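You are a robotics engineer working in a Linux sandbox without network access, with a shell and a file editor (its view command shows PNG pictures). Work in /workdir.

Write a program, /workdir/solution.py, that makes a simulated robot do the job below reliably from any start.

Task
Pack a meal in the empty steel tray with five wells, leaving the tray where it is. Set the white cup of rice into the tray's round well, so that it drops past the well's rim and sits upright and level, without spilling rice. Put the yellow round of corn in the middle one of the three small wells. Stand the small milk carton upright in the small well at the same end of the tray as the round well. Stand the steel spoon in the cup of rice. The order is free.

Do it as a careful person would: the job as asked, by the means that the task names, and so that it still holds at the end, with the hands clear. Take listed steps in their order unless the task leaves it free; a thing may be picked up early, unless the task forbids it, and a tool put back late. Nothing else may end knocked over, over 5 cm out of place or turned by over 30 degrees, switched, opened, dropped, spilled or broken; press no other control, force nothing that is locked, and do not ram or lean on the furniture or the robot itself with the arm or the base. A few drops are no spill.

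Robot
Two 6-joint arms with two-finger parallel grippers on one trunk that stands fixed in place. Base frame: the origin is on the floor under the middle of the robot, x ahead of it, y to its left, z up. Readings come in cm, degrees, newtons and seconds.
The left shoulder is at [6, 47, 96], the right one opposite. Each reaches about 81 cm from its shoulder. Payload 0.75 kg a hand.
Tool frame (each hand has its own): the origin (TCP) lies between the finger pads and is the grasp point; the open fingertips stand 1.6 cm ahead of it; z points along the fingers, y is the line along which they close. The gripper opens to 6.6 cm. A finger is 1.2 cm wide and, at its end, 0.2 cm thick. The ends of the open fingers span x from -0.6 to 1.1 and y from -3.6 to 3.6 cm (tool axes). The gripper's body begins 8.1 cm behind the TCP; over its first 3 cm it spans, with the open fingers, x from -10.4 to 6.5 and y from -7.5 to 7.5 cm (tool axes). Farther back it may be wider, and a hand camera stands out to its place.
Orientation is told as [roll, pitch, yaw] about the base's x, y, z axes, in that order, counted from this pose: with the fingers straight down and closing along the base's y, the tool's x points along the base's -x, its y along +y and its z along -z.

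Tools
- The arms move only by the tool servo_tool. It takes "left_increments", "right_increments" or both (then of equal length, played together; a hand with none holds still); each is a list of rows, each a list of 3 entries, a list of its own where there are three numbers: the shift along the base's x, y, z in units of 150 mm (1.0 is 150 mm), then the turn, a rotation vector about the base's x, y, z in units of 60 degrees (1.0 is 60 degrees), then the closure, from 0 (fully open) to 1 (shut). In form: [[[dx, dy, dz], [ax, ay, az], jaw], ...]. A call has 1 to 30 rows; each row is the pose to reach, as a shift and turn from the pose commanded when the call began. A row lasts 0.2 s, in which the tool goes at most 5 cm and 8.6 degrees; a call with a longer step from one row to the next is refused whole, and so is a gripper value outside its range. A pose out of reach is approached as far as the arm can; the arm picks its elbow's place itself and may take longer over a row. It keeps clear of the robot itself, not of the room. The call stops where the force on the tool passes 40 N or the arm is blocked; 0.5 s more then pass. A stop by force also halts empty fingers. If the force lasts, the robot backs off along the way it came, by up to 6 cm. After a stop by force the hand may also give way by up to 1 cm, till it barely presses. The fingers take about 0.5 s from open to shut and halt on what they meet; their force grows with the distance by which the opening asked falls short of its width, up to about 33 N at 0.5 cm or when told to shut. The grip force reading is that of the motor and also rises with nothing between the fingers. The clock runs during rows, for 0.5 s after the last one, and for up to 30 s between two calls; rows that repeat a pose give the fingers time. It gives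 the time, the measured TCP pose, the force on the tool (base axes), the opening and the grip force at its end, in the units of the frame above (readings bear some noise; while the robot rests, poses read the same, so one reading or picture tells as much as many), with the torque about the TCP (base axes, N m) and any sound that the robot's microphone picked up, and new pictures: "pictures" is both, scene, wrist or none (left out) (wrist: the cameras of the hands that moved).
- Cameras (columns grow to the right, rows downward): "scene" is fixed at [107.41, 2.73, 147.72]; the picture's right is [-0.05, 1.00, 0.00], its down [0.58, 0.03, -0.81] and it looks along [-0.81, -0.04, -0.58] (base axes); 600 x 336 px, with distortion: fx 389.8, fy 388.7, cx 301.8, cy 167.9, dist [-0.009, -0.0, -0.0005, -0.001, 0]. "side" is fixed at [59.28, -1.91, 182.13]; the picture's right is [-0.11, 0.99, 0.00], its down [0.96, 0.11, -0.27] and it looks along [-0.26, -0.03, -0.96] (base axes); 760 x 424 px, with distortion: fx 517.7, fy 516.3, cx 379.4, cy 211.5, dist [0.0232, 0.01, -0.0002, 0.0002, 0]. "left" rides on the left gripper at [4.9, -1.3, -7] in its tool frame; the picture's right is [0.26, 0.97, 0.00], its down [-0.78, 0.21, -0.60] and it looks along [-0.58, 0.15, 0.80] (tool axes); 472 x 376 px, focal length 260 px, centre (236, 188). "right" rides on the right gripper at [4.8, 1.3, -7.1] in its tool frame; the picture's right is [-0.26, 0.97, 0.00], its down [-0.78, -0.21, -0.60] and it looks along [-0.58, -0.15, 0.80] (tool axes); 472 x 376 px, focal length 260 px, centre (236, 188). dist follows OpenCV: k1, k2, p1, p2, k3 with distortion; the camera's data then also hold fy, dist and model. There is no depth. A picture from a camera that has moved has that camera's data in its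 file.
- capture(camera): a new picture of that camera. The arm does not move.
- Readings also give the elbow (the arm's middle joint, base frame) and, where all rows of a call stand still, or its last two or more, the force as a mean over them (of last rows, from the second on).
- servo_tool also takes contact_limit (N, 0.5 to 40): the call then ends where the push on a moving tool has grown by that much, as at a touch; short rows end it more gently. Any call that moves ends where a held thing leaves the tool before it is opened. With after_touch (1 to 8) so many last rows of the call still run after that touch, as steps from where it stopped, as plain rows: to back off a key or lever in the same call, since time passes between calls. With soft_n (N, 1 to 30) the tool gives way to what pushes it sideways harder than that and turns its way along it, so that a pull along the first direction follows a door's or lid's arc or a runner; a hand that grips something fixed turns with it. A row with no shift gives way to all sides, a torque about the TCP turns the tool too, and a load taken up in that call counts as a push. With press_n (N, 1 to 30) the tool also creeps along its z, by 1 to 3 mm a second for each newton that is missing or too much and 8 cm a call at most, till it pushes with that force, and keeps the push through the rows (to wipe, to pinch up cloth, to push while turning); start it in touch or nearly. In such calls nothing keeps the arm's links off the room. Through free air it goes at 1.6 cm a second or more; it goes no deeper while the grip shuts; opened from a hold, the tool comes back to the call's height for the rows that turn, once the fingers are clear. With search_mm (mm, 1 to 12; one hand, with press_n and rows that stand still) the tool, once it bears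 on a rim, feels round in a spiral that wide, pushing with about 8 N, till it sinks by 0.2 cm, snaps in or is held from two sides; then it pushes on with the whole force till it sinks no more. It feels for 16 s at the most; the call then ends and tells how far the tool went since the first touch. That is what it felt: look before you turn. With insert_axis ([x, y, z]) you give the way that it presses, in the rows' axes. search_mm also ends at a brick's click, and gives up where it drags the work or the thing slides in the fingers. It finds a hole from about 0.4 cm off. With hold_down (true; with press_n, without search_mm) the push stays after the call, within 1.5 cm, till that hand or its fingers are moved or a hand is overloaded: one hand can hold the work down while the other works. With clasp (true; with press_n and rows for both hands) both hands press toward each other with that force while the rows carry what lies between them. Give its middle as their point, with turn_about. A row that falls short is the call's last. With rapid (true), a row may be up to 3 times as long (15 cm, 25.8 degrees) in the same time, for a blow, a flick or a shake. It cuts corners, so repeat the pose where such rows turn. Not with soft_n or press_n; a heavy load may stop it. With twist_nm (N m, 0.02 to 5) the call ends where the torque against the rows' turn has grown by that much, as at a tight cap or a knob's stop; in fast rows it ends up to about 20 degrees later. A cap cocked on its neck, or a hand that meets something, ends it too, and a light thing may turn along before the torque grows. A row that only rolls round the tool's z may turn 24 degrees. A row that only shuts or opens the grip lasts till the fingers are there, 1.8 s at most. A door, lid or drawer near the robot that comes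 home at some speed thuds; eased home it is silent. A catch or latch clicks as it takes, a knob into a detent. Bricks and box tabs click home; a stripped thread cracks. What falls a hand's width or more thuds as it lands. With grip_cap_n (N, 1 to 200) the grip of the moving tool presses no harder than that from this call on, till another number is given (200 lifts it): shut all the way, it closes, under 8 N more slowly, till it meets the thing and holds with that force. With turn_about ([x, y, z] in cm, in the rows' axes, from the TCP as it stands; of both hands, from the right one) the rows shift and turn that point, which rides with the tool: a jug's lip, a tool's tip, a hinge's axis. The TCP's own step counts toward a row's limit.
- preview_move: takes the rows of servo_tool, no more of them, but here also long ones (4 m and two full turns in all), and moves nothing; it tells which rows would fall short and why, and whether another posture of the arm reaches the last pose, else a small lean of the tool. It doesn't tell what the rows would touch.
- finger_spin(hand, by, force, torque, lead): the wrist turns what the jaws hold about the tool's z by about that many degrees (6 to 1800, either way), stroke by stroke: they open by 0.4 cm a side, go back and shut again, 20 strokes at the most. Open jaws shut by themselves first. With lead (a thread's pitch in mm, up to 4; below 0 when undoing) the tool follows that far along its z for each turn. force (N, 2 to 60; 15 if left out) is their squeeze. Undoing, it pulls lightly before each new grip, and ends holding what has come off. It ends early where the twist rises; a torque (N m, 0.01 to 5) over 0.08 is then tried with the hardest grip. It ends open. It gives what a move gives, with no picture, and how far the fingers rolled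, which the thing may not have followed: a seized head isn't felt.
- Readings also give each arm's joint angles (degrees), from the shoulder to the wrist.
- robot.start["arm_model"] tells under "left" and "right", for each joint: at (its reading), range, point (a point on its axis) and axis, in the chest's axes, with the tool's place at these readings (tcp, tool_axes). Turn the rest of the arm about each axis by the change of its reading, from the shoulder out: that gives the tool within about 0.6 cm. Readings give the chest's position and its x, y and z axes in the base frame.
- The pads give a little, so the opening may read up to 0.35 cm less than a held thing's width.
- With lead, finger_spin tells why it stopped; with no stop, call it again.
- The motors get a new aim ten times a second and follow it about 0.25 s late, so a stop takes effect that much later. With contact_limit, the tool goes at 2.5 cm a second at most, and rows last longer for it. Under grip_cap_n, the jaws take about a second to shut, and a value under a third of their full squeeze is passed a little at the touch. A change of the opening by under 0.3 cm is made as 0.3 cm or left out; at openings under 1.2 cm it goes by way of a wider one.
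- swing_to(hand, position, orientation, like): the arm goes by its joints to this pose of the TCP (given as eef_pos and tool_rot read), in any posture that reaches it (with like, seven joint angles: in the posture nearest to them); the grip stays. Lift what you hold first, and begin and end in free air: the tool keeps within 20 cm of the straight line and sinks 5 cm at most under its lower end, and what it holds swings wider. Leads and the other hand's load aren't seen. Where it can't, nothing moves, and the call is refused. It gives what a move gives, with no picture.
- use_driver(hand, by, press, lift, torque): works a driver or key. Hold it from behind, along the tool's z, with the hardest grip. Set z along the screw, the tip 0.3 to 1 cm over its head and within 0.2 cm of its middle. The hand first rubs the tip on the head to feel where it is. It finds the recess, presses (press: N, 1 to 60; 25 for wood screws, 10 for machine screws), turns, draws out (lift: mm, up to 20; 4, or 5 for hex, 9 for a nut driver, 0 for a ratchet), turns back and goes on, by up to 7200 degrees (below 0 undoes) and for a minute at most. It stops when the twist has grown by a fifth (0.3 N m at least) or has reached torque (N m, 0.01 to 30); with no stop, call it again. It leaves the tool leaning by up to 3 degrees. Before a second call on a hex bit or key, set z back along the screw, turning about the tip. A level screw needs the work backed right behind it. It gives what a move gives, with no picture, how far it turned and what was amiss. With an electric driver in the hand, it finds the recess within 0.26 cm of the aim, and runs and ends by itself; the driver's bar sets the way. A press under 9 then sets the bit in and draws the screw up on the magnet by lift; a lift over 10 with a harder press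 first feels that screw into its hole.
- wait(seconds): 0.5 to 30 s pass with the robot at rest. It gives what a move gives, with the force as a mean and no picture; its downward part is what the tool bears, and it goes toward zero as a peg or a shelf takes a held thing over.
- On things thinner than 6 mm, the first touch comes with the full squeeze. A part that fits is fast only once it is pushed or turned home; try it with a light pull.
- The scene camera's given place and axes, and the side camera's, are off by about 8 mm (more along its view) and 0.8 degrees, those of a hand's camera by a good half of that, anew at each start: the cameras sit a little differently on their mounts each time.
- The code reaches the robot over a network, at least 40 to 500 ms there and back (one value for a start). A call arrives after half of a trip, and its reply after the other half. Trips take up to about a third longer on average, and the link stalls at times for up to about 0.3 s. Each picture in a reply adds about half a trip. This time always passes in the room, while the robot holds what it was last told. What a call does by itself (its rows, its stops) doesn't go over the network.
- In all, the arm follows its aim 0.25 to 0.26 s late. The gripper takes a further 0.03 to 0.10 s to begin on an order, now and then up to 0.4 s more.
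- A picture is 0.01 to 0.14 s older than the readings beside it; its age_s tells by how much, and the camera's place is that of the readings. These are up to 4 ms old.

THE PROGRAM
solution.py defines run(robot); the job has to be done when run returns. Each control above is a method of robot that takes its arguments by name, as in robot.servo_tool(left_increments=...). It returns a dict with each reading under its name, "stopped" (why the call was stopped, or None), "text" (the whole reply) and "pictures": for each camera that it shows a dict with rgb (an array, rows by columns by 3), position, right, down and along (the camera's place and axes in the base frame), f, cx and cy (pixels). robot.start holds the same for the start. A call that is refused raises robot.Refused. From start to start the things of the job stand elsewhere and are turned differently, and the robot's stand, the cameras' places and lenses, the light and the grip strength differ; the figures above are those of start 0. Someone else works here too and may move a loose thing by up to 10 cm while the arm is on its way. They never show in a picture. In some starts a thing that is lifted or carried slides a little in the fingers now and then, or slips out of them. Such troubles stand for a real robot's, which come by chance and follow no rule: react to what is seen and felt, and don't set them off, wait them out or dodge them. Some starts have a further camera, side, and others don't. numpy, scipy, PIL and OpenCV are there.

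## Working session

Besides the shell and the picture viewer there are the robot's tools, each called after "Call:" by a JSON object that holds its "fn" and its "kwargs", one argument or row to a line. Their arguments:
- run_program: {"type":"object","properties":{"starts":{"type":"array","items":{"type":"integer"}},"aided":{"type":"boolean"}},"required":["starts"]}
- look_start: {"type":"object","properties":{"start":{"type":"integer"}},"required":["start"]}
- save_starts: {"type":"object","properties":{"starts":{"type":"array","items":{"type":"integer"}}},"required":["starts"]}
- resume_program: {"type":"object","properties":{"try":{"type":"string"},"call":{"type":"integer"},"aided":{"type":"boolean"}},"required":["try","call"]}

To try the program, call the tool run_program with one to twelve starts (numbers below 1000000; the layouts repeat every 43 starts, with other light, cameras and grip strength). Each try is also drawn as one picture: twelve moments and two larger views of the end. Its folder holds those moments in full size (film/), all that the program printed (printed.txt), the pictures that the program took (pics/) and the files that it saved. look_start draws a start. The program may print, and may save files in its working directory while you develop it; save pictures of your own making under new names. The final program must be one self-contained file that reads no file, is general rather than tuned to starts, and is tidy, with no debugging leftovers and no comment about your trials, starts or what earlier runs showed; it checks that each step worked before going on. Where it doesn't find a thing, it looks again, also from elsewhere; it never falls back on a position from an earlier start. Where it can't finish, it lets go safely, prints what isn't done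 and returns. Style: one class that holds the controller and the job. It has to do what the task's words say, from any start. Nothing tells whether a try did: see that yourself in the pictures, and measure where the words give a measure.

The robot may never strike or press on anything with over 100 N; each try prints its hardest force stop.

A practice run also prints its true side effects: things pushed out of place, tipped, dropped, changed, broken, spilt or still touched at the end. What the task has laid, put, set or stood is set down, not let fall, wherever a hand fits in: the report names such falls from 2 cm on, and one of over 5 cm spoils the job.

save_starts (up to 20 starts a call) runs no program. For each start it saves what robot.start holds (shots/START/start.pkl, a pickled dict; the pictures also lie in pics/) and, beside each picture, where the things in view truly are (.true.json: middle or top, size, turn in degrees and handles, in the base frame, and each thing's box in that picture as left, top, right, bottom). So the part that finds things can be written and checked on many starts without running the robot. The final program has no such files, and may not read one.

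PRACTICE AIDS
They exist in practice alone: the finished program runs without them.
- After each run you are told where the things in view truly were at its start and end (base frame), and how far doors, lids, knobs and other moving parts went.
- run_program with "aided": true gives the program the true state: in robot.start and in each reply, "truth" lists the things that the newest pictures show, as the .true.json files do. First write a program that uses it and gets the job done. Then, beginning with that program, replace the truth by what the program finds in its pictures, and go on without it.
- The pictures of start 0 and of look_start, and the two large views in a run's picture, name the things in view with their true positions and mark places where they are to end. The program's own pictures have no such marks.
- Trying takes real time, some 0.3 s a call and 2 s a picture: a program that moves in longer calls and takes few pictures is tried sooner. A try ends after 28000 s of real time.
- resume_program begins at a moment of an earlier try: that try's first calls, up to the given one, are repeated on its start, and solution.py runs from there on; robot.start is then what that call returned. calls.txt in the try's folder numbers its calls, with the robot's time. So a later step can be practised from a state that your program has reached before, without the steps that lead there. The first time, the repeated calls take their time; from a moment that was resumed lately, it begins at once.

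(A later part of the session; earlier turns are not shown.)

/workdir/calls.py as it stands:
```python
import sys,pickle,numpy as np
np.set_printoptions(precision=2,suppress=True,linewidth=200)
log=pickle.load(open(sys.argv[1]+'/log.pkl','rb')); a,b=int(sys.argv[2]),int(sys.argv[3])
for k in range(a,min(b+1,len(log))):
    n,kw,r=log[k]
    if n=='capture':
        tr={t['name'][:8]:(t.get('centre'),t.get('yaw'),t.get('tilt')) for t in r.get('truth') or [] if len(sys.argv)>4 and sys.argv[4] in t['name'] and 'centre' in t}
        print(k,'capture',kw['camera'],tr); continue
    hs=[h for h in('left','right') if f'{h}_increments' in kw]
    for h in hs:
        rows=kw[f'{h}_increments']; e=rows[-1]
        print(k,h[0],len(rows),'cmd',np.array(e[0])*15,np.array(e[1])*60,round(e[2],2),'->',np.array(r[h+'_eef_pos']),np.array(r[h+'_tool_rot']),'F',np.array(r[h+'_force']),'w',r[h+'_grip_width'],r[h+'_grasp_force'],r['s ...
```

```bash
cd /workdir; cat src/4_control.py
```

```text
# ---------------------------------------------------------------- the robot and the job

class Setback(Exception):
    """A step did not work out; the job goes on from a fresh look."""


# Unknowns of the calibration, six to a block, with the spread that each has at first.
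UNKNOWNS = {"tray": (2, 2, 0.01, 0.01, 0.01, 3),
            "scene": (1, 1, 1, 0.7, 0.7, 0.7), "side": (1, 1, 1, 0.7, 0.7, 0.7),
            **{(hand, "joints"): (1.1, 1.1, 1.1, 2, 2.5, 2) for hand in HANDS},
            **{(hand, "mount"): (0.4, 0.4, 0.4, 0.4, 0.4, 0.4) for hand in HANDS},
            **{(name, "play"): (0.1, 0.1, 0.1, 0.2, 0.2, 0.2) for name in HANDS},
            **{(name, "play"): (0.1, 0.1, 0.1, 0.05, 0.05, 0.05) for name in ("scene", "side")}}
BLOCK = {key: slice(6 * i, 6 * i + 6) for i, key in enumerate(UNKNOWNS)}
SPREAD = np.concatenate(list(UNKNOWNS.values()))

COLOURS = {"corn": "yellow", "carton": "blue", "cup": "white"}
# Shares of a thing that show its colour, and the factors that these put on its likeness.
# The carton's blue foot may be shaded or turned away, so it counts for little.
COLOUR_FACTOR = {"corn": ((0, 0.5), (0, 1)), "carton": ((0, 0.5), (0.85, 1)), "cup": ((0.5, 0.78), (0.4, 1))}
VIVID = ("corn", "carton")
WELL_OF = {"corn": "middle", "cup": "round", "carton": "corner"}

# How far a thing may be from a guess of its pose, as spreads of shift and turn.
ON_COUNTER = (0.6, 0.6, 0.05, 0.1, 0.1, 5)
CLOSE_UP = (0.7, 0.7, 0.25, 0.3, 0.3, 5)
LOOSE = (0.8, 0.8, 0.5, 5, 5, 6)
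# Likenesses from which a thing is taken as seen: where it was expected, and anywhere.
CONFIRMED, FOUND = 0.28, 0.38

# How each thing is held: the opening on the way there, the squeeze, the usual width and the
# widths that tell of a sound grip, how much wider the fingers go to let go, how far it may
# slide and turn in them (tool axes), and the larger sinks and swings that are looked for.
GRIP = {"corn": Record(approach=OPENING, force=5, width=4.8, least=4.0, most=5.2, release=0.7,
                       slide=(0.3, 0.1, 0.3, 1, 3, 1), sinks=(1,), swings=()),
        "cup": Record(approach=4.6, force=25, width=1.5, least=0.8, most=2.3, release=1.6,
                      slide=(0.4, 0.3, 0.5, 4, 5, 4), sinks=(), swings=(15, 30, 45, 60)),
        "carton": Record(approach=OPENING, force=10, width=4.0, least=2.7, most=4.4, release=1.6,
                         slide=(0.3, 0.1, 0.3, 1, 3, 1), sinks=(1, 2), swings=(-15, 15, -30, 30, -50, 50)),
        "spoon": Record(approach=2.8, force=25, width=1.1, least=0.45, most=1.7, release=1.8,
                        slide=(0.5, 0.1, 0.3, 1, 6, 2), sinks=(1.5,), swings=(-18, 18, -36, 36))}
CUP_PINCH = 4.5                         # from the cup's axis
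HIGHEST_HOLD = {"corn": 3.1, "cup": 6.35, "carton": 8.7}        # of the fingertips over a thing's base
PARKED = {hand: shift(27, -33 * MIRROR[hand], 114) @ pointing(50 * MIRROR[hand], 0) for hand in HANDS}
LOOK_DISTANCE = 10.0
LIFT = 7.0
SPOON_LEAN, SPOON_FOOT = 20.0, 0.8
TURN_COST = 0.0005                      # to a plan's score, for each degree that the hand turns
BLOCKED = 18.0                          # N upward on a sinking tool, more than friction makes
MOST_TRIES = 9                          # for each thing
MOST_STEPS = 70


class MealPacker:
    def __init__(self, robot):
        self.robot = robot
        self.readings = dict(robot.start)
        pictures = robot.start["pictures"]
        self.fixed_cameras = [name for name in ("scene", "side") if name in pictures]
        self.mount = {h: inverse(self.read_pose(h)) @ camera_pose(pictures[h]) for h in HANDS}
        self.blank_view = {h: make_view(h, pictures[h]) for h in HANDS}      # in the tool frame
        for hand, view in self.blank_view.items():
            view.pose = self.mount[hand]
            for side in (-1, 1):
                cover(view, finger_points(OPENING, side), 10)
        self.aim = {h: self.read_pose(h) for h in HANDS}
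        self.closure = {h: 1 - self.width(h) / OPENING for h in HANDS}
        self.state = np.zeros(len(SPREAD))
        self.covariance = np.diag(SPREAD ** 2)
        self.tray_found_at = None
        self.usual_tray_fit = 0.0   # in the fixed cameras
        self.station = None         # the near corner of the cup sealer's foot
        self.poses = {}             # where the things are, as far as that is known
        self.last_seen = {}         # where the things were that have to be found again
        self.parked = set()
        self.held = {}              # hand: (name, the thing's pose in the tool frame)
        self.unchecked = None       # (hand, name) from letting go till the result is seen
        self.surveys = 0
        self.tries = dict.fromkeys(THINGS, 0)
        self.failed_picks = {name: [] for name in THINGS}       # tool poses

    # ------------------------------------------------------------ readings

    def read_pose(self, hand):
        roll, pitch, yaw = self.readings[f"{hand}_tool_rot"]
        return (shift(*self.readings[f"{hand}_eef_pos"])
                @ spin("z", yaw) @ spin("y", pitch) @ spin("x", roll) @ POINTING_DOWN)

    def joints(self, hand):
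        return np.delete(np.array(self.readings[f"{hand}_joint angles"], float), 2)

    def width(self, hand):
        return self.readings[f"{hand}_grip_width"]

    def corrected(self, hand, read, joints, state):
        """Where a tool truly is that reads this pose at these joint angles."""
        true = forward(hand, joints + state[..., BLOCK[hand, "joints"]])[2]
        return stepped(true @ inverse(forward(hand, joints)[2]) @ read, state[..., BLOCK[hand, "play"]])

    def tool(self, hand):
        return self.corrected(hand, self.read_pose(hand), self.joints(hand), self.state)

    # ------------------------------------------------------------ calibration

    def tray_pose(self, state):
        return stepped(self.tray_found_at, state[..., BLOCK["tray"]])

    def view_tool(self, view, state):
        return self.corrected(view.name, view.given @ inverse(self.mount[view.name]), view.joints, state)

    def view_pose(self, view, state):
        if view.name not in HANDS:
            return stepped(view.given, state[..., BLOCK[view.name]] + state[..., BLOCK[view.name, "play"]])
        error = shift(*FINGERTIP) @ pose_of(state[..., BLOCK[view.name, "mount"]]) @ shift(*-FINGERTIP)
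        return self.view_tool(view, state) @ error @ self.mount[view.name]

    def forget(self, key):
        part = BLOCK[key]
        self.state[part] = 0
        self.covariance[part] = self.covariance[:, part] = 0
        self.covariance[part, part] = np.diag(SPREAD[part] ** 2)

    def loosen_tray(self):
        """Allows for a nudge that the tray may have had."""
        self.covariance[BLOCK["tray"], BLOCK["tray"]] += np.diag(np.square((0.2, 0.2, 0, 0, 0, 0.6)))

    def calibrate(self, view, edge, pose_at, least):
        """Kalman update from a thing of known pose in the view; tells how well its edges fit."""
        states = self.state + 0.01 * np.vstack([np.zeros(len(SPREAD)), np.eye(len(SPREAD))])
        cameras, things = self.view_pose(view, states), pose_at(states)
        view.pose, pose = cameras[0], things[0]
        slope = step_between(pose, view.pose @ inverse(cameras[1:]) @ things[1:]).T / 0.01
        spread = slope @ self.covariance @ slope.T + 1e-6 * np.eye(6)
        size = np.sqrt(np.linalg.eigvalsh(spread[:3, :3])[-1])
        slack = np.clip(size / 4, 0.1, 0.5)
        steps = scatter(2 * spread, 4000 if size > 0.8 else 600)
        support, in_sight = np.mean(edge_support(view, stepped(pose, steps), edge[::2], slack), -1)
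        if in_sight[0] < (0.35 if size > 0.8 else 0.15):
            return 0.0
        fits = [fit_edges([(view, edge)], pose, spread, (slack, slack / 2, 0.06, 0.04), steps[k])
                for k in np.argsort(-support)[:5 if size > 0.8 else 2]]
        support, in_sight = np.mean(edge_support(view, stepped(pose, np.array([f[0] for f in fits])), edge, 0.08), -1)
        step, left = fits[support.argmax()]
        quality = support.max() / max(in_sight[support.argmax()], 0.1)
        if quality > least and step @ np.linalg.solve(spread, step) < 36:
            gain = self.covariance @ slope.T @ np.linalg.inv(spread)
            self.state = self.state + gain @ step
            self.covariance = self.covariance - gain @ (spread - left) @ gain.T
            view.pose = self.view_pose(view, self.state)
        return quality

    def place_view(self, view, fingers=False):
        """Sets the view's camera pose, as well as the open fingers and the tray in it allow."""
        self.forget((view.name, "play"))
        free = view.free
        if fingers and view.name in HANDS:
            view.free = np.ones_like(free)
            self.calibrate(view, finger_edges(OPENING), lambda states: self.view_tool(view, states), 0.4)
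        if self.tray_found_at is not None:
            view.free = free.copy()
            loads = [(name, self.tool(hand) @ in_hand) for hand, (name, in_hand) in self.held.items()]
            for name, pose in loads + list(self.poses.items()):
                if name in ("cup", "carton"):
                    cover(view, carry(pose, hull_points(name)), 2)
            view.tray_fit = self.calibrate(view, TRAY_EDGES, self.tray_pose, 0.3)
            self.poses["tray"] = self.tray_pose(self.state)
        view.free = free

    def recalibrate(self, views):
        """Goes over the views once more, from the present estimate and with none of its certainty."""
        estimate, self.covariance = self.state.copy(), np.diag(SPREAD ** 2)
        for view in views:
            self.place_view(view, True)
        self.state = self.state - self.covariance @ (estimate / SPREAD ** 2)
        for view in views:
            self.place_view(view)

    def take_view(self, name, fingers=False):
        view = make_view(name, self.robot.capture(camera=name)["pictures"][name])
        if name in HANDS:
            view.joints = self.joints(name)
        view.pose = self.view_pose(view, self.state)
        self.cover_robot(view)
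        self.place_view(view, fingers)
        return view

    def cover_robot(self, view):
        for hand in HANDS:
            tool = self.tool(hand)
            for side in (-1, 1):
                cover(view, carry(tool, finger_points(self.width(hand), side)), 4)
            if hand != view.name:
                for part in HAND_PARTS:
                    cover(view, carry(tool, part), 5)
                elbow, wrist, _ = forward(hand, self.joints(hand))
                cube = block(*[(-3.5, 3.5)] * 3)
                for a, b in ((SHOULDER[hand], elbow[:3, 3]), (elbow[:3, 3], wrist[:3, 3])):
                    cover(view, np.vstack([a + cube, b + cube]), 3)

    # ------------------------------------------------------------ free room

    @contextmanager
    def supposing(self, name, pose):
        """Has a thing at another pose, or off the map if that is None, for the time of a with block."""
        actual = self.poses
        self.poses = {key: value for key, value in {**actual, name: pose}.items() if value is not None}
        yield
        self.poses = actual

    def distance(self, points, skip=()):
        """From points to the nearest of the counter, its fixtures and the things on it."""
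        flat = points.reshape(-1, 3)
        nearest = np.full(len(flat), 99.0) if "counter" in skip else flat[:, 2] - COUNTER
        if self.station is None:
            nearest = np.minimum(nearest - 11, box_distance(flat, (50, -70, 0), (200, -28, 130)))
        else:
            for low, high in FIXTURES + self.station:
                near = np.flatnonzero(((flat > low - 9) & (flat < high + 9)).all(1))
                nearest[near] = np.minimum(nearest[near], box_distance(flat[near], low, high))
        for name, pose in {**self.last_seen, **self.poses}.items():
            if name not in skip:
                near = np.flatnonzero(abs(flat - pose[:3, 3]).max(1) < (26 if name == "tray" else 16))
                nearest[near] = np.minimum(nearest[near], distance_to(name, carry(inverse(pose), flat[near])))
        return nearest.reshape(points.shape[:-1])

    def body_room(self, hand, tools):
        """Room around the gripper's body and the forearm, with the other hand parked."""
        elbow, wrist, _ = forward(hand, joints_for(hand, tools)[0])
        arm = elbow[:, None, :3, 3] + np.linspace(0.4, 1, 5)[:, None] * (wrist - elbow)[:, None, :3, 3]
        points = np.concatenate([carry(tools, np.vstack(HAND_PARTS)), arm], 1)
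        to_other = box_distance(carry(inverse(PARKED[other_hand(hand)]), points), (-12, -9, -26), (8, 9, 3))
        room = np.minimum(self.distance(points), to_other)
        room[:, -arm.shape[1]:] -= 4.5
        return room.min(1)

    def finger_room(self, tools, width, skip=()):
        points = np.vstack([finger_points(width, side) for side in (-1, 1)])
        return self.distance(carry(tools, points), skip).min(1)

    def room(self, hand, tools):
        """Room around the hand as it is now, with what it holds."""
        room = np.minimum(self.body_room(hand, tools), self.finger_room(tools, self.width(hand)))
        if hand in self.held:
            name, in_hand = self.held[hand]
            room = np.minimum(room, self.distance(carry(tools @ in_hand, hull_points(name))).min(1))
        return room

    # ------------------------------------------------------------ motion

    def servo(self, hand, aims, **options):
        """Plays the aims as rows. Tells why the robot stopped short, if it did."""
        for first in range(0, len(aims), 25):
            part = aims[first:first + 25]
            rows = [[(s[:3] / 15).tolist(), (s[3:] / 60).tolist(), self.closure[hand]]
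                    for s in step_between(self.aim[hand], part)]
            reply = self.robot.servo_tool(**{f"{hand}_increments": rows}, **options)
            self.readings.update(reply)
            if reply["stopped"]:
                self.aim[hand] = self.read_pose(hand)
                return reply["stopped"]
            self.aim[hand] = part[-1]
        return None

    def play(self, hand, path, pace):
        """Follows a finely sampled path at up to pace cm a row."""
        for _ in range(3):
            stop = self.servo(hand, paced(path, pace))
            if not stop:
                return
            self.log("stop", hand, stop[:90], self.joints(hand))
            # Only in a stretched arm can the joints' friction alone read as a force that stops it.
            if "force" not in stop or self.joints(hand)[2] > 62:
                break
            nearest = norm(step_between(self.aim[hand], path) * (1, 1, 1, 0.3, 0.3, 0.3)).argmin()
            path = np.concatenate([self.aim[hand][None], path[nearest:]])
        raise Setback(f"the {hand} arm {stop.split(';')[0]}")

    def route(self, hand, start, goal, level):
        """Tool poses from start to goal over what is in the way. level: only turn about the vertical."""
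        def leg(a, b, count):
            share = np.linspace(0, 1, count)[:, None]
            if level:
                tools = stepped(a, share * step_between(a, b))
            else:
                qa, qb = joints_for(hand, a)[0], joints_for(hand, b)[0]
                tools = forward(hand, qa + share * (qb - qa))[2]
            tools[:, :3, 3] = wrist_point(a) + share * (wrist_point(b) - wrist_point(a)) + HAND * tools[:, :3, 2]
            return tools

        best, best_score = None, -np.inf
        for k, height in enumerate([0] + list(max(start[2, 3], goal[2, 3]) + np.array([0, 2, 4, 7, 10, 15, 21]))):
            a, b = (self.above(hand, end, height - end[2, 3]) if height > end[2, 3] else end for end in (start, goal))
            path = np.concatenate([leg(start, a, 8), leg(a, b, 50), leg(b, goal, 8)])
            room = self.room(hand, path)
            ends = min(room[0], room[-1], 1.0)
            score = min(room[8:-8].min(), 3.0) + 2 * min(room.min() - ends, 0) - 0.05 * k
            score += min(joints_for(hand, path)[1].min() + 1, 0)
            if score > best_score:
                best, best_score = path, score
        return best, best_score

    def travel(self, hand, goal, pace=3.5):
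        """A long move through free air; it ends within a centimetre or two of the goal."""
        self.forget((hand, "play"))
        self.parked.discard(hand)
        level = hand in self.held and self.held[hand][0] != "spoon"
        path, score = self.route(hand, self.tool(hand), goal, level)
        if score < 0.3:
            raise Setback(f"no free way for the {hand} arm")
        path = forward(hand, joints_for(hand, path)[0] - self.state[BLOCK[hand, "joints"]])[2]
        # The soft joints leave the tool low after a rise and high after a descent.
        share = np.linspace(0, 1, len(path))[:, None]
        lead = np.maximum(1 - 6 * share, 0) * step_between(path[0], self.aim[hand])
        lead[:, 2] += np.interp(share[:, 0], (0, 0.1, 0.85, 1), (0, 1.2, 1.2, 0))
        self.play(hand, self.within_reach(hand, stepped(path, lead)), pace)
        lead = step_between(self.read_pose(hand), self.aim[hand])
        self.aim[hand] = stepped(self.read_pose(hand), np.clip(lead, (-1, -1, -2.5, -4, -4, -4), (1, 1, 3, 4, 4, 4)))

    def within_reach(self, hand, tools, spare=0.3):
        """Draws tool poses in, at their own height, till the arm has this much reach to spare."""
        x, y, z = np.moveaxis(wrist_point(tools) - SHOULDER[hand], -1, 0)
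        excess = np.maximum(1 - np.sqrt(np.maximum((REACH - spare) ** 2 - z * z, 1)) / np.hypot(x, y), 0)
        return shift(-x * excess, -y * excess) @ tools

    def creep(self, hand, goal, tries=1, within=0.15):
        """A short straight move by what is missing to the goal, made again while it falls short.

        Tells whether the way was free: False where the tool has come down on something.
        """
        for attempt in range(tries):
            missing = step_between(self.tool(hand), goal)
            if attempt and max(norm(missing[:3]), norm(missing[3:]) / 12) < within * max(1, attempt - 1):
                break
            path = stepped(self.aim[hand], np.linspace(0, 1, 12)[:, None] * missing)
            self.play(hand, self.within_reach(hand, path), 1.5)
            if self.readings[f"{hand}_force"][2] > BLOCKED:
                return False
        return True

    def touch_down(self, hand, direction, seconds):
        """Lets the tool sink along a direction till it, or what it holds, bears lightly on something."""
        before = self.read_pose(hand)
        stop = self.servo(hand, np.array([self.aim[hand]] * round(seconds / 0.2)),
                          press_n=3, insert_axis=direction.tolist())
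        if not stop:
            self.aim[hand] = stepped(self.aim[hand], step_between(before, self.read_pose(hand)))

    def grip(self, hand, opening, force=200):
        self.closure[hand] = float(np.clip(1 - opening / OPENING, 0, 1))
        for _ in range(3):
            if not self.servo(hand, np.array([self.aim[hand]] * 3), grip_cap_n=force):
                break

    def rise(self, hand, height=LIFT + 2):
        self.creep(hand, self.above(hand, self.tool(hand), height))

    def above(self, hand, tools, height=LIFT):
        """Poses above these, drawn in toward the shoulder where the arm is too short for them."""
        return self.within_reach(hand, lifted(tools, height), 1.9)

    def vantage(self, hand, points, distance, direction):
        """A free tool pose whose camera sees the points from about that far, along about that direction."""
        tools = pointing(*grid(np.arange(-180, 180, 15), (-20, -10, 0, 15, 30, 45), np.arange(-180, 180, 30)))
        sight = tools[:, :3, :3] @ self.mount[hand][:3, :3] @ (0, -0.25, 0.97)
        tools[:, :3, 3] = points.mean(0) - distance * sight - tools[:, :3, :3] @ self.mount[hand][:3, 3]
        joints, spare = joints_for(hand, tools)
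        blank = self.blank_view[hand]
        seen = sample(blank.free, project(blank, carry(inverse(tools), points))[0]).mean(1)
        score = (sight @ direction / norm(direction) + 0.7 * seen + 0.02 * np.minimum(spare, 5)
                 - 0.0003 * abs(joints - self.joints(hand)).sum(1))
        order = [k for k in np.argsort(-score) if spare[k] > 2.5 and sight[k, 2] < -0.45][:60]
        if order:
            for tool in tools[order][self.room(hand, tools[order]) > 3][:5]:
                if self.route(hand, self.tool(hand), tool, False)[1] > 0.5:
                    return tool
        return None

    def park(self, hand):
        if hand not in self.parked:
            self.travel(hand, PARKED[hand])
            self.parked.add(hand)
```

```bash
cd /workdir; cat src/3_pictures.py; cat dv.py; cat t37.py; cat harness.py devrun.py
```

```text
# ---------------------------------------------------------------- pictures
# A view is a record of one picture: its lens, its camera's pose and the maps drawn from it.

def camera_pose(picture):
    u, _, v = np.linalg.svd(np.array([picture[k] for k in ("right", "down", "along")], float).T)
    pose = shift(*picture["position"])
    pose[:3, :3] = u @ v
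    return pose


def make_view(name, picture):
    rgb = np.asarray(picture["rgb"])[..., :3].astype(np.float32) / 255
    smooth = cv2.GaussianBlur(np.sqrt(rgb + 0.02), (0, 0), 0.8)
    gx, gy = cv2.Sobel(smooth, -1, 1, 0) / 8, cv2.Sobel(smooth, -1, 0, 1) / 8
    # Edges are kept with their angle doubled, so that it doesn't matter which side is brighter.
    edges = np.dstack([(gx * gx - gy * gy).mean(2), (2 * gx * gy).mean(2)])
    strength = np.sqrt(norm(edges)) + 1e-6
    angle = np.arctan2(edges[..., 1], edges[..., 0]) / 2
    faint = 0.004 + 1.5 * np.percentile(strength[rgb.min(2) < 0.95], 40)
    crest = cv2.Canny(*((strength * f(angle) * 1e4).astype(np.int16) for f in (np.cos, np.sin)),
                      faint * 4e3, faint * 6e3, L2gradient=True) > 0
    lines = edges * (crest / (strength ** 2 + faint ** 2))[..., None]
    return Record(name=name, rgb=rgb, edges=edges, lines=lines.astype(np.float32), faint=faint,
                  given=camera_pose(picture), pose=camera_pose(picture),
                  focal=np.array([picture["f"], picture.get("fy", picture["f"])], float),
                  centre=np.array([picture["cx"], picture["cy"]], float),
                  lens=picture.get("dist", (0,) * 5), free=np.ones(rgb.shape[:2], np.float32), tray_fit=0.0)


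def ramp(value, width):
    """Goes from 0 to 1 as the value passes zero."""
    return np.clip(value / width + 0.5, 0, 1)


def colour_mask(view, colour):
    """How surely each pixel has this colour, from 0 to 1."""
    hue, saturation, value = cv2.split(cv2.cvtColor(view.rgb, cv2.COLOR_RGB2HSV))
    if colour == "white":
        return ramp(0.35 - saturation, 0.1) * ramp(value - 0.38, 0.1)
    middle, spread, vivid, bright = {"orange": (10, 14, 0.45, 0.12), "yellow": (50, 14, 0.3, 0.12),
                                     "blue": (213, 18, 0.38, 0.12), "any": (0, 360, 0.27, 0.2)}[colour]
    return ramp(spread - abs(wrap(hue - middle)), 4) * ramp(saturation - vivid, 0.15) * ramp(value - bright, 0.05)


def project(view, points):
    """Pixels and depths of points in the base frame."""
    p = (points - view.pose[:3, 3]) @ view.pose[:3, :3]
    depth = np.maximum(p[..., 2], 0.05)
    x, y = p[..., 0] / depth, p[..., 1] / depth
    if any(view.lens):
        k1, k2, p1, p2, k3 = view.lens
        r2 = np.minimum(x * x + y * y, 2.0)
        gain = 1 + r2 * (k1 + r2 * (k2 + r2 * k3))
        x, y = (x * gain + 2 * p1 * x * y + p2 * (r2 + 2 * x * x),
                y * gain + 2 * p2 * x * y + p1 * (r2 + 2 * y * y))
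    return np.stack([x, y], -1) * view.focal + view.centre, depth


def sample(image, pixels):
    """The image's values at the pixels; zero outside it."""
    shape = pixels.shape[:-1]
    count = int(np.prod(shape))
    padded = np.zeros((count // 1024 + 1, 1024, 2), np.float32)
    padded.reshape(-1, 2)[:count] = np.clip(pixels.reshape(-1, 2), -9999, 9999)
    values = cv2.remap(image, padded, None, cv2.INTER_LINEAR)
    return values.reshape(-1, *image.shape[2:])[:count].reshape(shape + image.shape[2:])


def cover(view, points, margin=0):
    """Marks the outline of the points as hidden in the view."""
    pixels, depth = project(view, points)
    pixels = np.clip(pixels[depth > 1.5], -3000, 3000).astype(np.int32)
    if len(pixels) > 2:
        outline = cv2.convexHull(pixels)
        cv2.fillConvexPoly(view.free, outline, 0)
        if margin:
            cv2.polylines(view.free, [outline], True, 0, 2 * margin)


def cropped(view, points):
    """A copy of the view with all but the outline of the points hidden."""
    outside = Record(**{**vars(view), "free": np.ones_like(view.free)})
    cover(outside, points)
    return Record(**{**vars(view), "free": view.free * (1 - outside.free)})


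def project_edges(view, pose, edge):
    """A thing's edges in the picture: base points, pixels, depths, unit normals and foreshortening."""
    points = carry(pose, edge[:, :3])
    pixels, depth = project(view, points)
    along = project(view, carry(pose, edge[:, :3] + 0.02 * edge[:, 3:]))[0] - pixels
    length = norm(along) + 1e-9
    normal = np.stack([along[..., 1], -along[..., 0]], -1) / length[..., None]
    return points, pixels, depth, normal, np.minimum(length * depth / (0.016 * view.focal[0]), 1)


def doubled(normal):
    x, y = normal[..., 0], normal[..., 1]
    return np.stack([x * x - y * y, 2 * x * y], -1)


def pixels_per_cm(view, pose):
    return view.focal[0] / norm(pose[..., :3, 3].reshape(-1, 3).mean(0) - view.pose[:3, 3])


def edge_support(view, poses, edge, slack):
    """For each pose and edge point: its agreement with the picture, and how well it is in sight."""
    blur = float(np.clip(slack * pixels_per_cm(view, poses), 1.0, 12.0))
    field = cv2.GaussianBlur(view.lines * view.free[..., None], (0, 0), blur) * 2.5 * blur
    field /= np.maximum(norm(field), 1)[..., None]
    _, pixels, _, normal, broadside = project_edges(view, poses, edge)
    values = sample(np.dstack([field, view.free]), pixels) * broadside[..., None]
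    return (values[..., :2] * doubled(normal)).sum(-1), values[..., 2]


def fit_edges(sights, pose, covariance, slacks, start=None):
    """Moves a pose, within its covariance, till the edges of each (view, edge) lie on the picture's.

    Returns the step (as for stepped) and its covariance. slacks are the widths, in cm, within
    which edges are sought, round by round.
    """
    step = np.zeros(6) if start is None else np.array(start, float)
    prior = np.linalg.inv(covariance + 1e-8 * np.eye(6))
    offsets = np.linspace(-2.5, 2.5, 31)
    window = np.exp(-offsets ** 2 / 2)
    for slack in np.repeat(slacks, 3):
        now = stepped(pose, step)
        information, pull = prior.copy(), -prior @ step
        for view, edge in sights:
            points, pixels, depth, normal, broadside = project_edges(view, now, edge)
            width = np.maximum(slack * view.focal[0] / depth, 1.0)
            probes = pixels[:, None] + (width[:, None] * offsets)[..., None] * normal[:, None]
            square = np.maximum((sample(view.edges, probes) * doubled(normal)[:, None]).sum(-1), 0)
            clear = 2 * view.faint
            response = square / (np.sqrt(square) + 2 * clear) / clear * window * sample(view.free, probes)
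            miss = width * (response @ offsets) / (response.sum(1) + 1e-9)
            found = response.sum(1) / window.sum() * np.sqrt(width)
            weight = found / (found + 0.5) * sample(view.free, pixels) * broadside / (3 * width ** 2)
            ray = (points - view.pose[:3, 3]) @ view.pose[:3, :3] / depth[:, None]
            across = np.column_stack([normal, -(normal * ray[:, :2]).sum(1)]) @ view.pose[:3, :3].T
            across *= view.focal[0] / depth[:, None]
            slope = np.hstack([across, np.radians(np.cross(points - now[:3, 3], across))])
            information += slope.T @ (slope * weight[:, None])
            pull += slope.T @ (weight * miss)
        step = step + 1.3 * np.linalg.solve(information, pull)
    return step, np.linalg.inv(information)


def likeliest(fits):
    """The best of some (pose, likeness) pairs."""
    return max(fits, key=lambda fit: fit[1])


def scatter(covariance, count):
    """Steps that fill a covariance, the first of them zero."""
    values, axes = np.linalg.eigh(covariance)
    draws = np.random.default_rng(0).standard_normal((count, 6))
    draws[0] = 0
    return draws * np.sqrt(np.maximum(values, 0)) @ axes.T


CELL = 0.25
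MAP_X, MAP_Y = np.meshgrid(np.arange(22, 92, CELL), np.arange(-62, 54, CELL), indexing="ij")


def map_points(z):
    return np.dstack([MAP_X, MAP_Y, np.full_like(MAP_X, z)])


def cells_near(pose, radius):
    return np.hypot(MAP_X - pose[0, 3], MAP_Y - pose[1, 3]) < radius


def edge_map(view, z):
    """The view's edges laid out on the level plane at height z, and what of it is in sight."""
    pixels, _ = project(view, map_points(z))
    free = sample(cv2.erode(view.free, np.ones((5, 5)), borderValue=0), pixels)
    source = cv2.GaussianBlur(np.sqrt(view.rgb + 0.02), (0, 0), 0.7)
    flat = sample(source, pixels)
    gx, gy = cv2.Sobel(flat, -1, 0, 1) / 8, cv2.Sobel(flat, -1, 1, 0) / 8
    edges = np.dstack([(gx * gx - gy * gy).mean(2), (2 * gx * gy).mean(2)])
    return edges * (free / (norm(edges) + (2 * view.faint) ** 2))[..., None], free


def match_map(field, edge, yaws, slack):
    """Agreement of a flat outline with an edge map, for each yaw and cell."""
    field = cv2.GaussianBlur(field.astype(np.float32), (0, 0), slack / CELL)
    half = int(norm(edge[:, :2]).max() / CELL) + 2
    scores = []
    for yaw in yaws:
        turn = spin("z", yaw)[:2, :2]
        cells = np.round(edge[:, :2] @ turn.T / CELL).astype(int) + half
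        pattern = np.zeros((2 * half + 1, 2 * half + 1, 2), np.float32)
        np.add.at(pattern, tuple(cells.T), -doubled(edge[:, 3:5] @ turn.T) / len(edge))
        scores.append(sum(cv2.filter2D(field[..., k], -1, pattern[..., k], borderType=cv2.BORDER_CONSTANT)
                          for k in (0, 1)))
    return np.array(scores)


def peaks(scores, yaws, count, apart):
    """The best cells of match_map that lie apart: (x, y, yaw, score) for each."""
    best, which = scores.max(0), scores.argmax(0)
    found = []
    for _ in range(count):
        cell = np.unravel_index(best.argmax(), best.shape)
        found.append((MAP_X[cell], MAP_Y[cell], yaws[which[cell]], best[cell]))
        best[np.hypot(MAP_X - MAP_X[cell], MAP_Y - MAP_Y[cell]) < apart] = -np.inf
    return found


"""development helpers"""
from meal import *
import meal, pickle, glob, json, os, time
from mont import mont
np.set_printoptions(precision=2,suppress=True,linewidth=170)
KEY={'cup':'rice measuring cup','corn':'corn round','carton':'small plain milk carton','spoon':'tasting spoon','tray':'steel meal tray'}
def shot(s):
    st=pickle.load(open(f'/workdir/shots/{s}/start.pkl','rb')); d={}
    for f in glob.glob(f'/workdir/shots/{s}/pics/*.true.json'):
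        for t in json.load(open(f))['things']: d[t['name']]=t
    return st,d
def true_pose(d,name):
    if name=='tray':
        if KEY['tray'] in d: t=d[KEY['tray']]; return standing(*t['centre'][:2],t['yaw'])
        t=d['left meal tray middle small well']; return standing(*t['top'][:2],t['yaw'])@shift(5.4)
    t=d[KEY[name]]; return standing(*t['centre'][:2],t['yaw'],COUNTER if name=='spoon' else t['foot_top_z'][0])
def offset(d): return np.round((np.array(d['counter cloth']['centre'][:2])-(39.4,31.8))/5)*5
def canvas(v,sc=1): return cv2.resize((v.rgb[:,:,::-1]*255).astype(np.uint8),None,fx=sc,fy=sc,interpolation=cv2.INTER_CUBIC)
def dots(im,v,P,sc=1,col=(0,255,0),r=0):
    q,z=project(v,P)
    for u,w in ((q+0.5)*sc-0.5)[z>1]:
        if abs(u)<5000 and abs(w)<5000: cv2.circle(im,(int(round(u)),int(round(w))),r,col,-1)
    return im
def wire(lo,hi):
    c=block(*zip(lo,hi)); return np.vstack([line_edge(a,b,0.3)[:,:3] for i,a in enumerate(c) for b in c[:i] if (a!=b).sum()==1])
def fixed_view(st,d,n):
    v=make_view(n,st['pictures'][n]); T=true_pose(d,'tray'); C=np.diag([1.5,1.5,1,.5,.5,.8])**2
    S=scatter(C,1500); k=edge_support(v,stepped(T,S),TRAY_EDGES[::2],0.3)[0].sum(1).argmax()
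    x,_=fit_edges([(v,TRAY_EDGES)],T,C,(.3,.2,.1),S[k]); v.pose=T@inverse(stepped(T,x))@v.pose; return v
import harness
def replay(run,drop=()):
    r=harness.Replay(run,drop); m=MealPacker(r); return r,m,m.survey()
def srun(run): return int(run.split('start')[1])
def err(name,T,m_tray,d):
    t=m_tray@inverse(true_pose(d,'tray'))@true_pose(d,name); e=step_between(t,T); a=wrap(yaw_of(T)-yaw_of(t))
    a={'carton':(a+90)%180-90,'spoon':a}.get(name,0); return norm(e[:2]),a
def looks(pattern,kind=None,name=None):
    for f in sorted(glob.glob('/tmp/looks/'+pattern+'.pkl')+glob.glob('/workdir/runs/'+pattern+'/looks.pkl')):
        for L in pickle.load(open(f,'rb')):
            if (kind and L['kind']!=kind) or (name and L['name']!=name): continue
            views=[]
            for d in L['views']:
                rgb=cv2.imdecode(d['rgb'],1); P=d['pose']
                v=make_view(d['name'],dict(rgb=rgb,position=P[:3,3],right=P[:3,0],down=P[:3,1],along=P[:3,2],f=d['focal'][0],fy=d['focal'][1],cx=d['centre'][0],cy=d['centre'][1],dist=d['lens']))
                v.free=np.unpackbits(d['free'])[:rgb.shape[0]*rgb.shape[1]].reshape(rgb.shape[:2]).astype(np.float32); views.append(v)
            m=MealPacker.__new__(MealPacker); m.poses=L['poses']; m.station=L['station']; m.held=L['held']; m.last_seen={}; m.tool=L['tools'].get; m.tries=dict.fromkeys(THINGS,1)
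            yield Record(run=f.replace('/looks.pkl','.pkl').split('/')[-1][:-4],m=m,**{**L,'views':views})
def overlay(L,pose,sc=1,crop=None):
    ims=[]
    for v,edge in L.m.sights(L.name,pose,L.views):
        z=sc if v.name in HANDS else 3
        im=canvas(v,z); s,f=edge_support(v,pose,edge,0.1); P=carry(pose,edge[:,:3])
        dots(im,v,P[s>0.4],z,(0,255,0),1); dots(im,v,P[(s<=0.4)&(f>0.5)],z,(0,0,255),1)
        c=(project(v,P)[0].mean(0)*z).astype(int); h=170; im=np.pad(im,((h,h),(h,h),(0,0))); c=np.clip(c,0,(im.shape[1]-2*h,im.shape[0]-2*h))
        im=im[c[1]:c[1]+2*h,c[0]:c[0]+2*h].copy(); cv2.putText(im,f'{L.run[4:]} {L.k} {L.kind} {v.name}',(3,12),0,0.45,(0,255,255),1); ims.append(im)
    return ims
from dv import *
import sys
ims=[]
for a in sys.argv[1:]:
    run,k,kind=(a.split(':')+['load'])[:3]
    for L in looks(run,kind):
        if L.k==int(k):
            for v in L.views:
                z=1.5 if v.name in HANDS else 4
                im=canvas(v,z); im=(255*(im/255)**0.7).astype(np.uint8)
                for pose,col in ((getattr(L,'prior',L.pose),(255,128,0)),(L.pose,(0,255,0))):
                    e=own_edges(L.name,carry(inverse(pose),v.pose[None,:3,3])[0]); P=carry(pose,e[:,:3]); f=sample(v.free,project(v,P)[0])>0.5
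                    dots(im,v,P[f],z,col,1); dots(im,v,P[~f],z,col,0)
                c=(project(v,P)[0].mean(0)*z).astype(int); h=230; im=np.pad(im,((h,h),(h,h),(0,0))); c=np.clip(c,0,(im.shape[1]-2*h,im.shape[0]-2*h))
                im=im[c[1]:c[1]+2*h,c[0]:c[0]+2*h].copy(); cv2.putText(im,f'{L.run[4:]} {L.k} {v.name}',(3,12),0,0.45,(0,255,255),1); ims.append(im)
cv2.imwrite('v/a.png',mont(ims,3))
"""development: records a run, and replays it"""
import pickle, sys, cv2, numpy as np, traceback, time
def pack(rep):
    d=dict(rep); d['pictures']={n:{**p,'rgb':cv2.imencode('.png',np.asarray(p['rgb']))[1]} for n,p in (rep.get('pictures') or {}).items()}; return d
def unpack(rep):
    d=dict(rep); d['pictures']={n:{**p,'rgb':cv2.imdecode(p['rgb'],1)} for n,p in rep['pictures'].items()}; return d
class Recorder:
    def __init__(s,robot,drop=()):
        s.r=robot; s.start=dict(robot.start); s.Refused=robot.Refused
        s.start['pictures']={n:p for n,p in s.start['pictures'].items() if n not in drop}
        s.log=[('start',{},pack(s.start))]; s.truth={}; s.note(s.start)
    def note(s,rep):
        for t in rep.get('truth') or []: s.truth[t['name']]=t
    def __getattr__(s,name):
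        def call(**kw):
            rep=getattr(s.r,name)(**kw); s.log.append((name,kw,pack(rep))); s.note(rep); return rep
        return call
    def save(s): pickle.dump(s.log,open('log.pkl','wb'))
class End(BaseException): pass
class Replay:
    class Refused(Exception): pass
    def __init__(s,path,drop=()):
        s.log=pickle.load(open(path+'/log.pkl','rb')); s.start=unpack(s.log[0][2]); s.k=0; s.truth={}; s.note(s.start)
        s.start['pictures']={n:p for n,p in s.start['pictures'].items() if n not in drop}
    note=Recorder.note
    def next(s,name,**kw):
        s.k+=1
        if s.k>=len(s.log) or s.log[s.k][0]!=name or kw.get('camera')!=s.log[s.k][1].get('camera'): raise End(s.k)
        rep=unpack(s.log[s.k][2]); s.note(rep); return rep
    def __getattr__(s,name): return lambda **kw: s.next(name,**kw)
def record(robot,job,drop=()):
    r=Recorder(robot,drop); out=sys.stdout; sys.stdout=open('out.txt','w')
    try: job(r)
    except Exception: traceback.print_exc(file=sys.stdout); print('CRASH',traceback.format_exc()[-300:],file=out)
    finally: r.save(); sys.stdout.close(); sys.stdout=out
"""development: the program with a log"""
import meal, harness, time, sys, pickle, numpy as np
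from meal import *
np.set_printoptions(precision=2,suppress=True,linewidth=170)
KEY={'cup':'rice measuring cup','corn':'corn round','carton':'small plain milk carton','spoon':'tasting spoon','tray':'steel meal tray'}
def fmt(m,name,x):
    if isinstance(x,Record):
        return f"{x.hand} m{x.margin:.2f} pick{x.pick[:3,3]} t{angle_from_up(-x.pick[:3,2]):.0f} put{x.put[:3,3]} t{angle_from_up(-x.put[:3,2]):.0f} e{x.early} {'RELAY' if x.spot is not None else ''}"
    if isinstance(x,np.ndarray) and x.shape==(4,4):
        c=carry(x,np.array([[0,0,{'cup':3.5,'corn':1.8,'carton':4.75,'spoon':0.3,'tray':2.3}[name]]]))[0]
        s=f"{c} y{yaw_of(x):.0f} t{angle_from_up(x[:3,2]):.0f}"
        t=m.robot.truth.get(KEY[name])
        if t: s+=f" TRUE d{c-t['centre']} y{t['yaw']:.0f} t{t.get('tilt')}"
        return s
    if isinstance(x,(float,np.floating)): return f'{x:.2f}'
    return str(x)
class Logged(MealPacker):
    def log(s,tag,name,*what):
        print(f"[{getattr(s.robot,'k',None) if isinstance(s.robot,harness.Replay) else len(s.robot.log)-1} t{s.readings['t']:.0f}]",tag,name,*[fmt(s,name,x) for x in what],flush=True)
    out=None
    def dump(s,kind,name,pose,views,**kw):
        if s.out is None: s.out=[]
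        s.out.append(dict(kind=kind,k=s.robot.k if isinstance(s.robot,harness.Replay) else len(s.robot.log)-1,name=name,pose=pose,poses=dict(s.poses),station=s.station,views=[slim(v) for v in views],truth=s.robot.truth.get(KEY[name]),
            all_truth=dict(s.robot.truth),tools={h:s.tool(h) for h in HANDS},held=dict(s.held),**kw))
    def fit_thing(s,name,guess,views,spread):
        f=super().fit_thing(name,guess,views,spread)
        if sys._getframe(1).f_code.co_name=='adjust': s.dump('adjust',name,f[0],views,prior=guess)
        return f
    def fit_settled(s,name,views):
        f=super().fit_settled(name,views); s.dump('settled',name,f[0],views); return f
    def fit_load(s,n,tool,pose,views):
        f=super().fit_load(n,tool,pose,views); s.dump("load",n,f[0],views,prior=pose,tool=tool,lik=f[1]); return f
    def search(s,name,views,within=True):
        f=super().search(name,views,within)
        if within is True: s.dump('search',name,f[0],views)
        return f
def slim(v):
    if not hasattr(v,'png'): v.png=cv2.imencode('.png',(v.rgb*255+.5).astype(np.uint8))[1]
    return dict(name=v.name,rgb=v.png,pose=v.pose,focal=v.focal,centre=v.centre,lens=v.lens,free=np.packbits(v.free>0.5))
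def finish(m):
    t=time.process_time()
    try: m.pack()
    finally: pickle.dump(m.out,open('looks.pkl','wb'))
    print('cpu',round(time.process_time()-t),'t',m.readings['t'])
def job(r): finish(Logged(r))

class Fooled(Logged):
    """believes things elsewhere, as if someone had moved them"""
    done=None; modes=()
    def fool(s,name):
        rng=np.random.default_rng(int(abs(s.poses[name][0,3])*1000))
        for _ in range(100):
            a=rng.uniform(0,6.28); d=rng.uniform(3,10); p=stepped(s.poses[name],(d*np.cos(a),d*np.sin(a),0,0,0,rng.uniform(-20,20)))
            pts=carry(p,hull_points(name))
            if s.distance(pts,(name,'counter')).min()>2 and p[0,3]>s.station[0]+COUNTER_FRONT+2:
                print('FOOL',name,step_between(s.poses[name],p)); s.poses[name]=p; return
    def choose_plan(s,names):
        s.done=s.done or set()
        if 'move' in s.modes and names[0] not in s.done: s.done.add(names[0]); s.fool(names[0])
        return super().choose_plan(names)
    def hover(s,hand,spot):
        name=s.held[hand][0]
        if 'tray' in s.modes and spot is None and ('tray',name) not in s.done:
            s.done.add(('tray',name)); T=s.poses['tray']; rng=np.random.default_rng(int(T[0,3]*1000))
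            a=rng.uniform(1.5,4.7); d=rng.uniform(2,8); N=stepped(T,(d*np.cos(a),d*np.sin(a),0,0,0,rng.uniform(-15,15))); D=N@inverse(T)
            print('FOOL tray',step_between(T,N))
            for n in [n for n in THINGS if s.in_place(n)]+['tray']: s.poses[n]=D@s.poses[n]
            s.tray_found_at=D@s.tray_found_at
        if 'drop' in s.modes and name in ('corn','carton') and ('drop',name) not in s.done:
            s.done.add(('drop',name)); tool=s.tool(hand); best=None
            for sign in (1,-1):
                a=sign*(60 if name=='corn' else 45)
                goal=lifted(stepped(tool,(0,0,0,*(a*tool[:3,1]))),-2.5 if name=='corn' else -3.5)
                sc=min(joints_for(hand,goal[None])[1][0],s.body_room(hand,goal[None])[0])
                if best is None or sc>best[0]: best=sc,goal
            print('DROP',name,best[0])
            if best[0]>0.5:
                s.creep(hand,best[1]); s.grip(hand,OPENING); raise Setback('dropped on purpose')
        return super().hover(hand,spot)
def fooled(modes):
    def job(r):
        m=Fooled(r); m.modes=modes; finish(m)
    return job
```

```bash
cd /workdir; python t37.py 028_start96:184 028_start96:190 028_start96:204:settled; python calls.py runs/028_start96 184 206 2>&1 | cut -c1-220; ls runs/028_start96/film runs/028_start96/pics | tail -n 30
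```

```text
184 capture right {}
185 r 25 cmd [ 8.04 -8.64 11.77] [  2.61 -39.41 -45.82] 1.0 -> [ 32.36 -11.82 108.25] [ 5.4 18.2 95.9] F [ -4.   -4.6 -11.4] w 1.06 23.6  
186 r 25 cmd [19.15  1.83  3.17] [ 45.24 -78.27 -14.25] 1.0 -> [ 51.21 -10.17 112.44] [-74.6 -31.6  91. ] F [3.9 7.1 3.9] w 1.03 24.4  
187 r 5 cmd [ 0.91  1.14 -3.38] [ 3.08 -3.41  3.92] 1.0 -> [ 52.1   -9.1  109.65] [-79.6 -35.1  98. ] F [2.  2.4 5.6] w 1.03 23.8  
188 capture scene {}
189 capture side {}
190 capture right {}
191 r 23 cmd [12.2  -3.47 -7.27] [ 52.67  -7.14 -27.38] 1.0 -> [ 64.08 -12.56 101.61] [-80.3 -86.5  68.7] F [-16.5 -15.4   2.1] w 1.04 23.9  
192 r 2 cmd [-0.08 -0.02  0.81] [ 0.33 -2.76 -0.45] 1.0 -> [ 64.09 -12.67 102.28] [-124.   -86.8  111.8] F [-14.4 -15.    3.3] w 1.04 24.3  
193 r 5 cmd [-0.1   0.1  -2.35] [ 0.01 -0.34  0.11] 1.0 -> [ 64.13 -12.6  100.56] [-147.8  -86.6  135.7] F [4.4 3.4 4.7] w 1.04 24.0  
194 r 2 cmd [-0.14  0.03 -0.59] [-0.62  0.77  0.01] 1.0 -> [ 64.07 -12.7  100.16] [-136.2  -86.5  124. ] F [0.4 0.2 4.4] w 1.04 23.8  
195 r 5 cmd [-0.08  0.14 -2.18] [-0.1   0.31  0.13] 1.0 -> [ 63.9  -12.58  97.83] [-123.3  -86.6  111.2] F [4.8 3.9 4.3] w 1.04 24.1  
196 r 10 cmd [0. 0. 0.] [0. 0. 0.] 1.0 -> [ 64.07 -12.53  97.33] [-129.1  -86.   117.1] F [-13.3 -11.7   8. ] w 1.04 23.4  
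197 r 3 cmd [0. 0. 0.] [0. 0. 0.] 0.57 -> [ 64.09 -12.57  96.85] [-125.8  -86.3  113.8] F [2.  3.4 4.3] w 2.84 0.0  
198 r 8 cmd [-5.91  1.04  2.83] [0. 0. 0.] 0.57 -> [ 58.42 -11.46  97.27] [-101.2  -84.9   89.3] F [14.8 15.1 -7.4] w 2.84 0.1  
199 r 3 cmd [0. 0. 0.] [0. 0. 0.] 0.0 -> [ 58.32 -11.55  97.29] [-101.   -84.9   88.8] F [ 5.3  4.6 -5.8] w 6.61 0.1  
200 r 25 cmd [  0.2  -10.21   9.93] [121.2   48.78 -25.11] 0.0 -> [ 58.64 -21.71 107.25] [ 29.6  33.2 -92.2] F [-0.7 -0.9 -5.4] w 6.61 0.0  
201 r 2 cmd [ 0.03  0.   -0.92] [ 0.28  0.04 -0.1 ] 0.0 -> [ 58.84 -21.69 106.93] [ 30.2  34.  -92.5] F [18.4  6.8  5.8] w 6.61 0.1  
202 capture right {}
203 capture scene {}
204 capture side {}
205 r 25 cmd [-33.08 -10.94   7.92] [-46.39 -31.54 145.79] 0.0 -> [ 25.86 -32.57 116.38] [ 7.2  3.6 54.4] F [ 1.8 -0.3 -5.9] w 6.61 0.0  
206 r 2 cmd [-0.06 -0.03 -0.97] [-0.07  0.06  0.3 ] 0.0 -> [ 25.68 -32.65 115.75] [ 7.   3.6 54.7] F [10.   4.8 10.8] w 6.61 0.0  
178_right.json
178_right.png
191_right.json
191_right.png
192_scene.json
192_scene.png
193_side.json
193_side.png
195_right.json
195_right.png
198_right.json
198_right.png
208_scene.json
208_scene.png
209_side.json
209_side.png
210_right.json
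210_right.png
214_scene.json
214_scene.png
215_side.json
215_side.png
216_right.json
216_right.png
229_right.json
229_right.png
230_scene.json
230_scene.png
231_side.json
231_side.png
```

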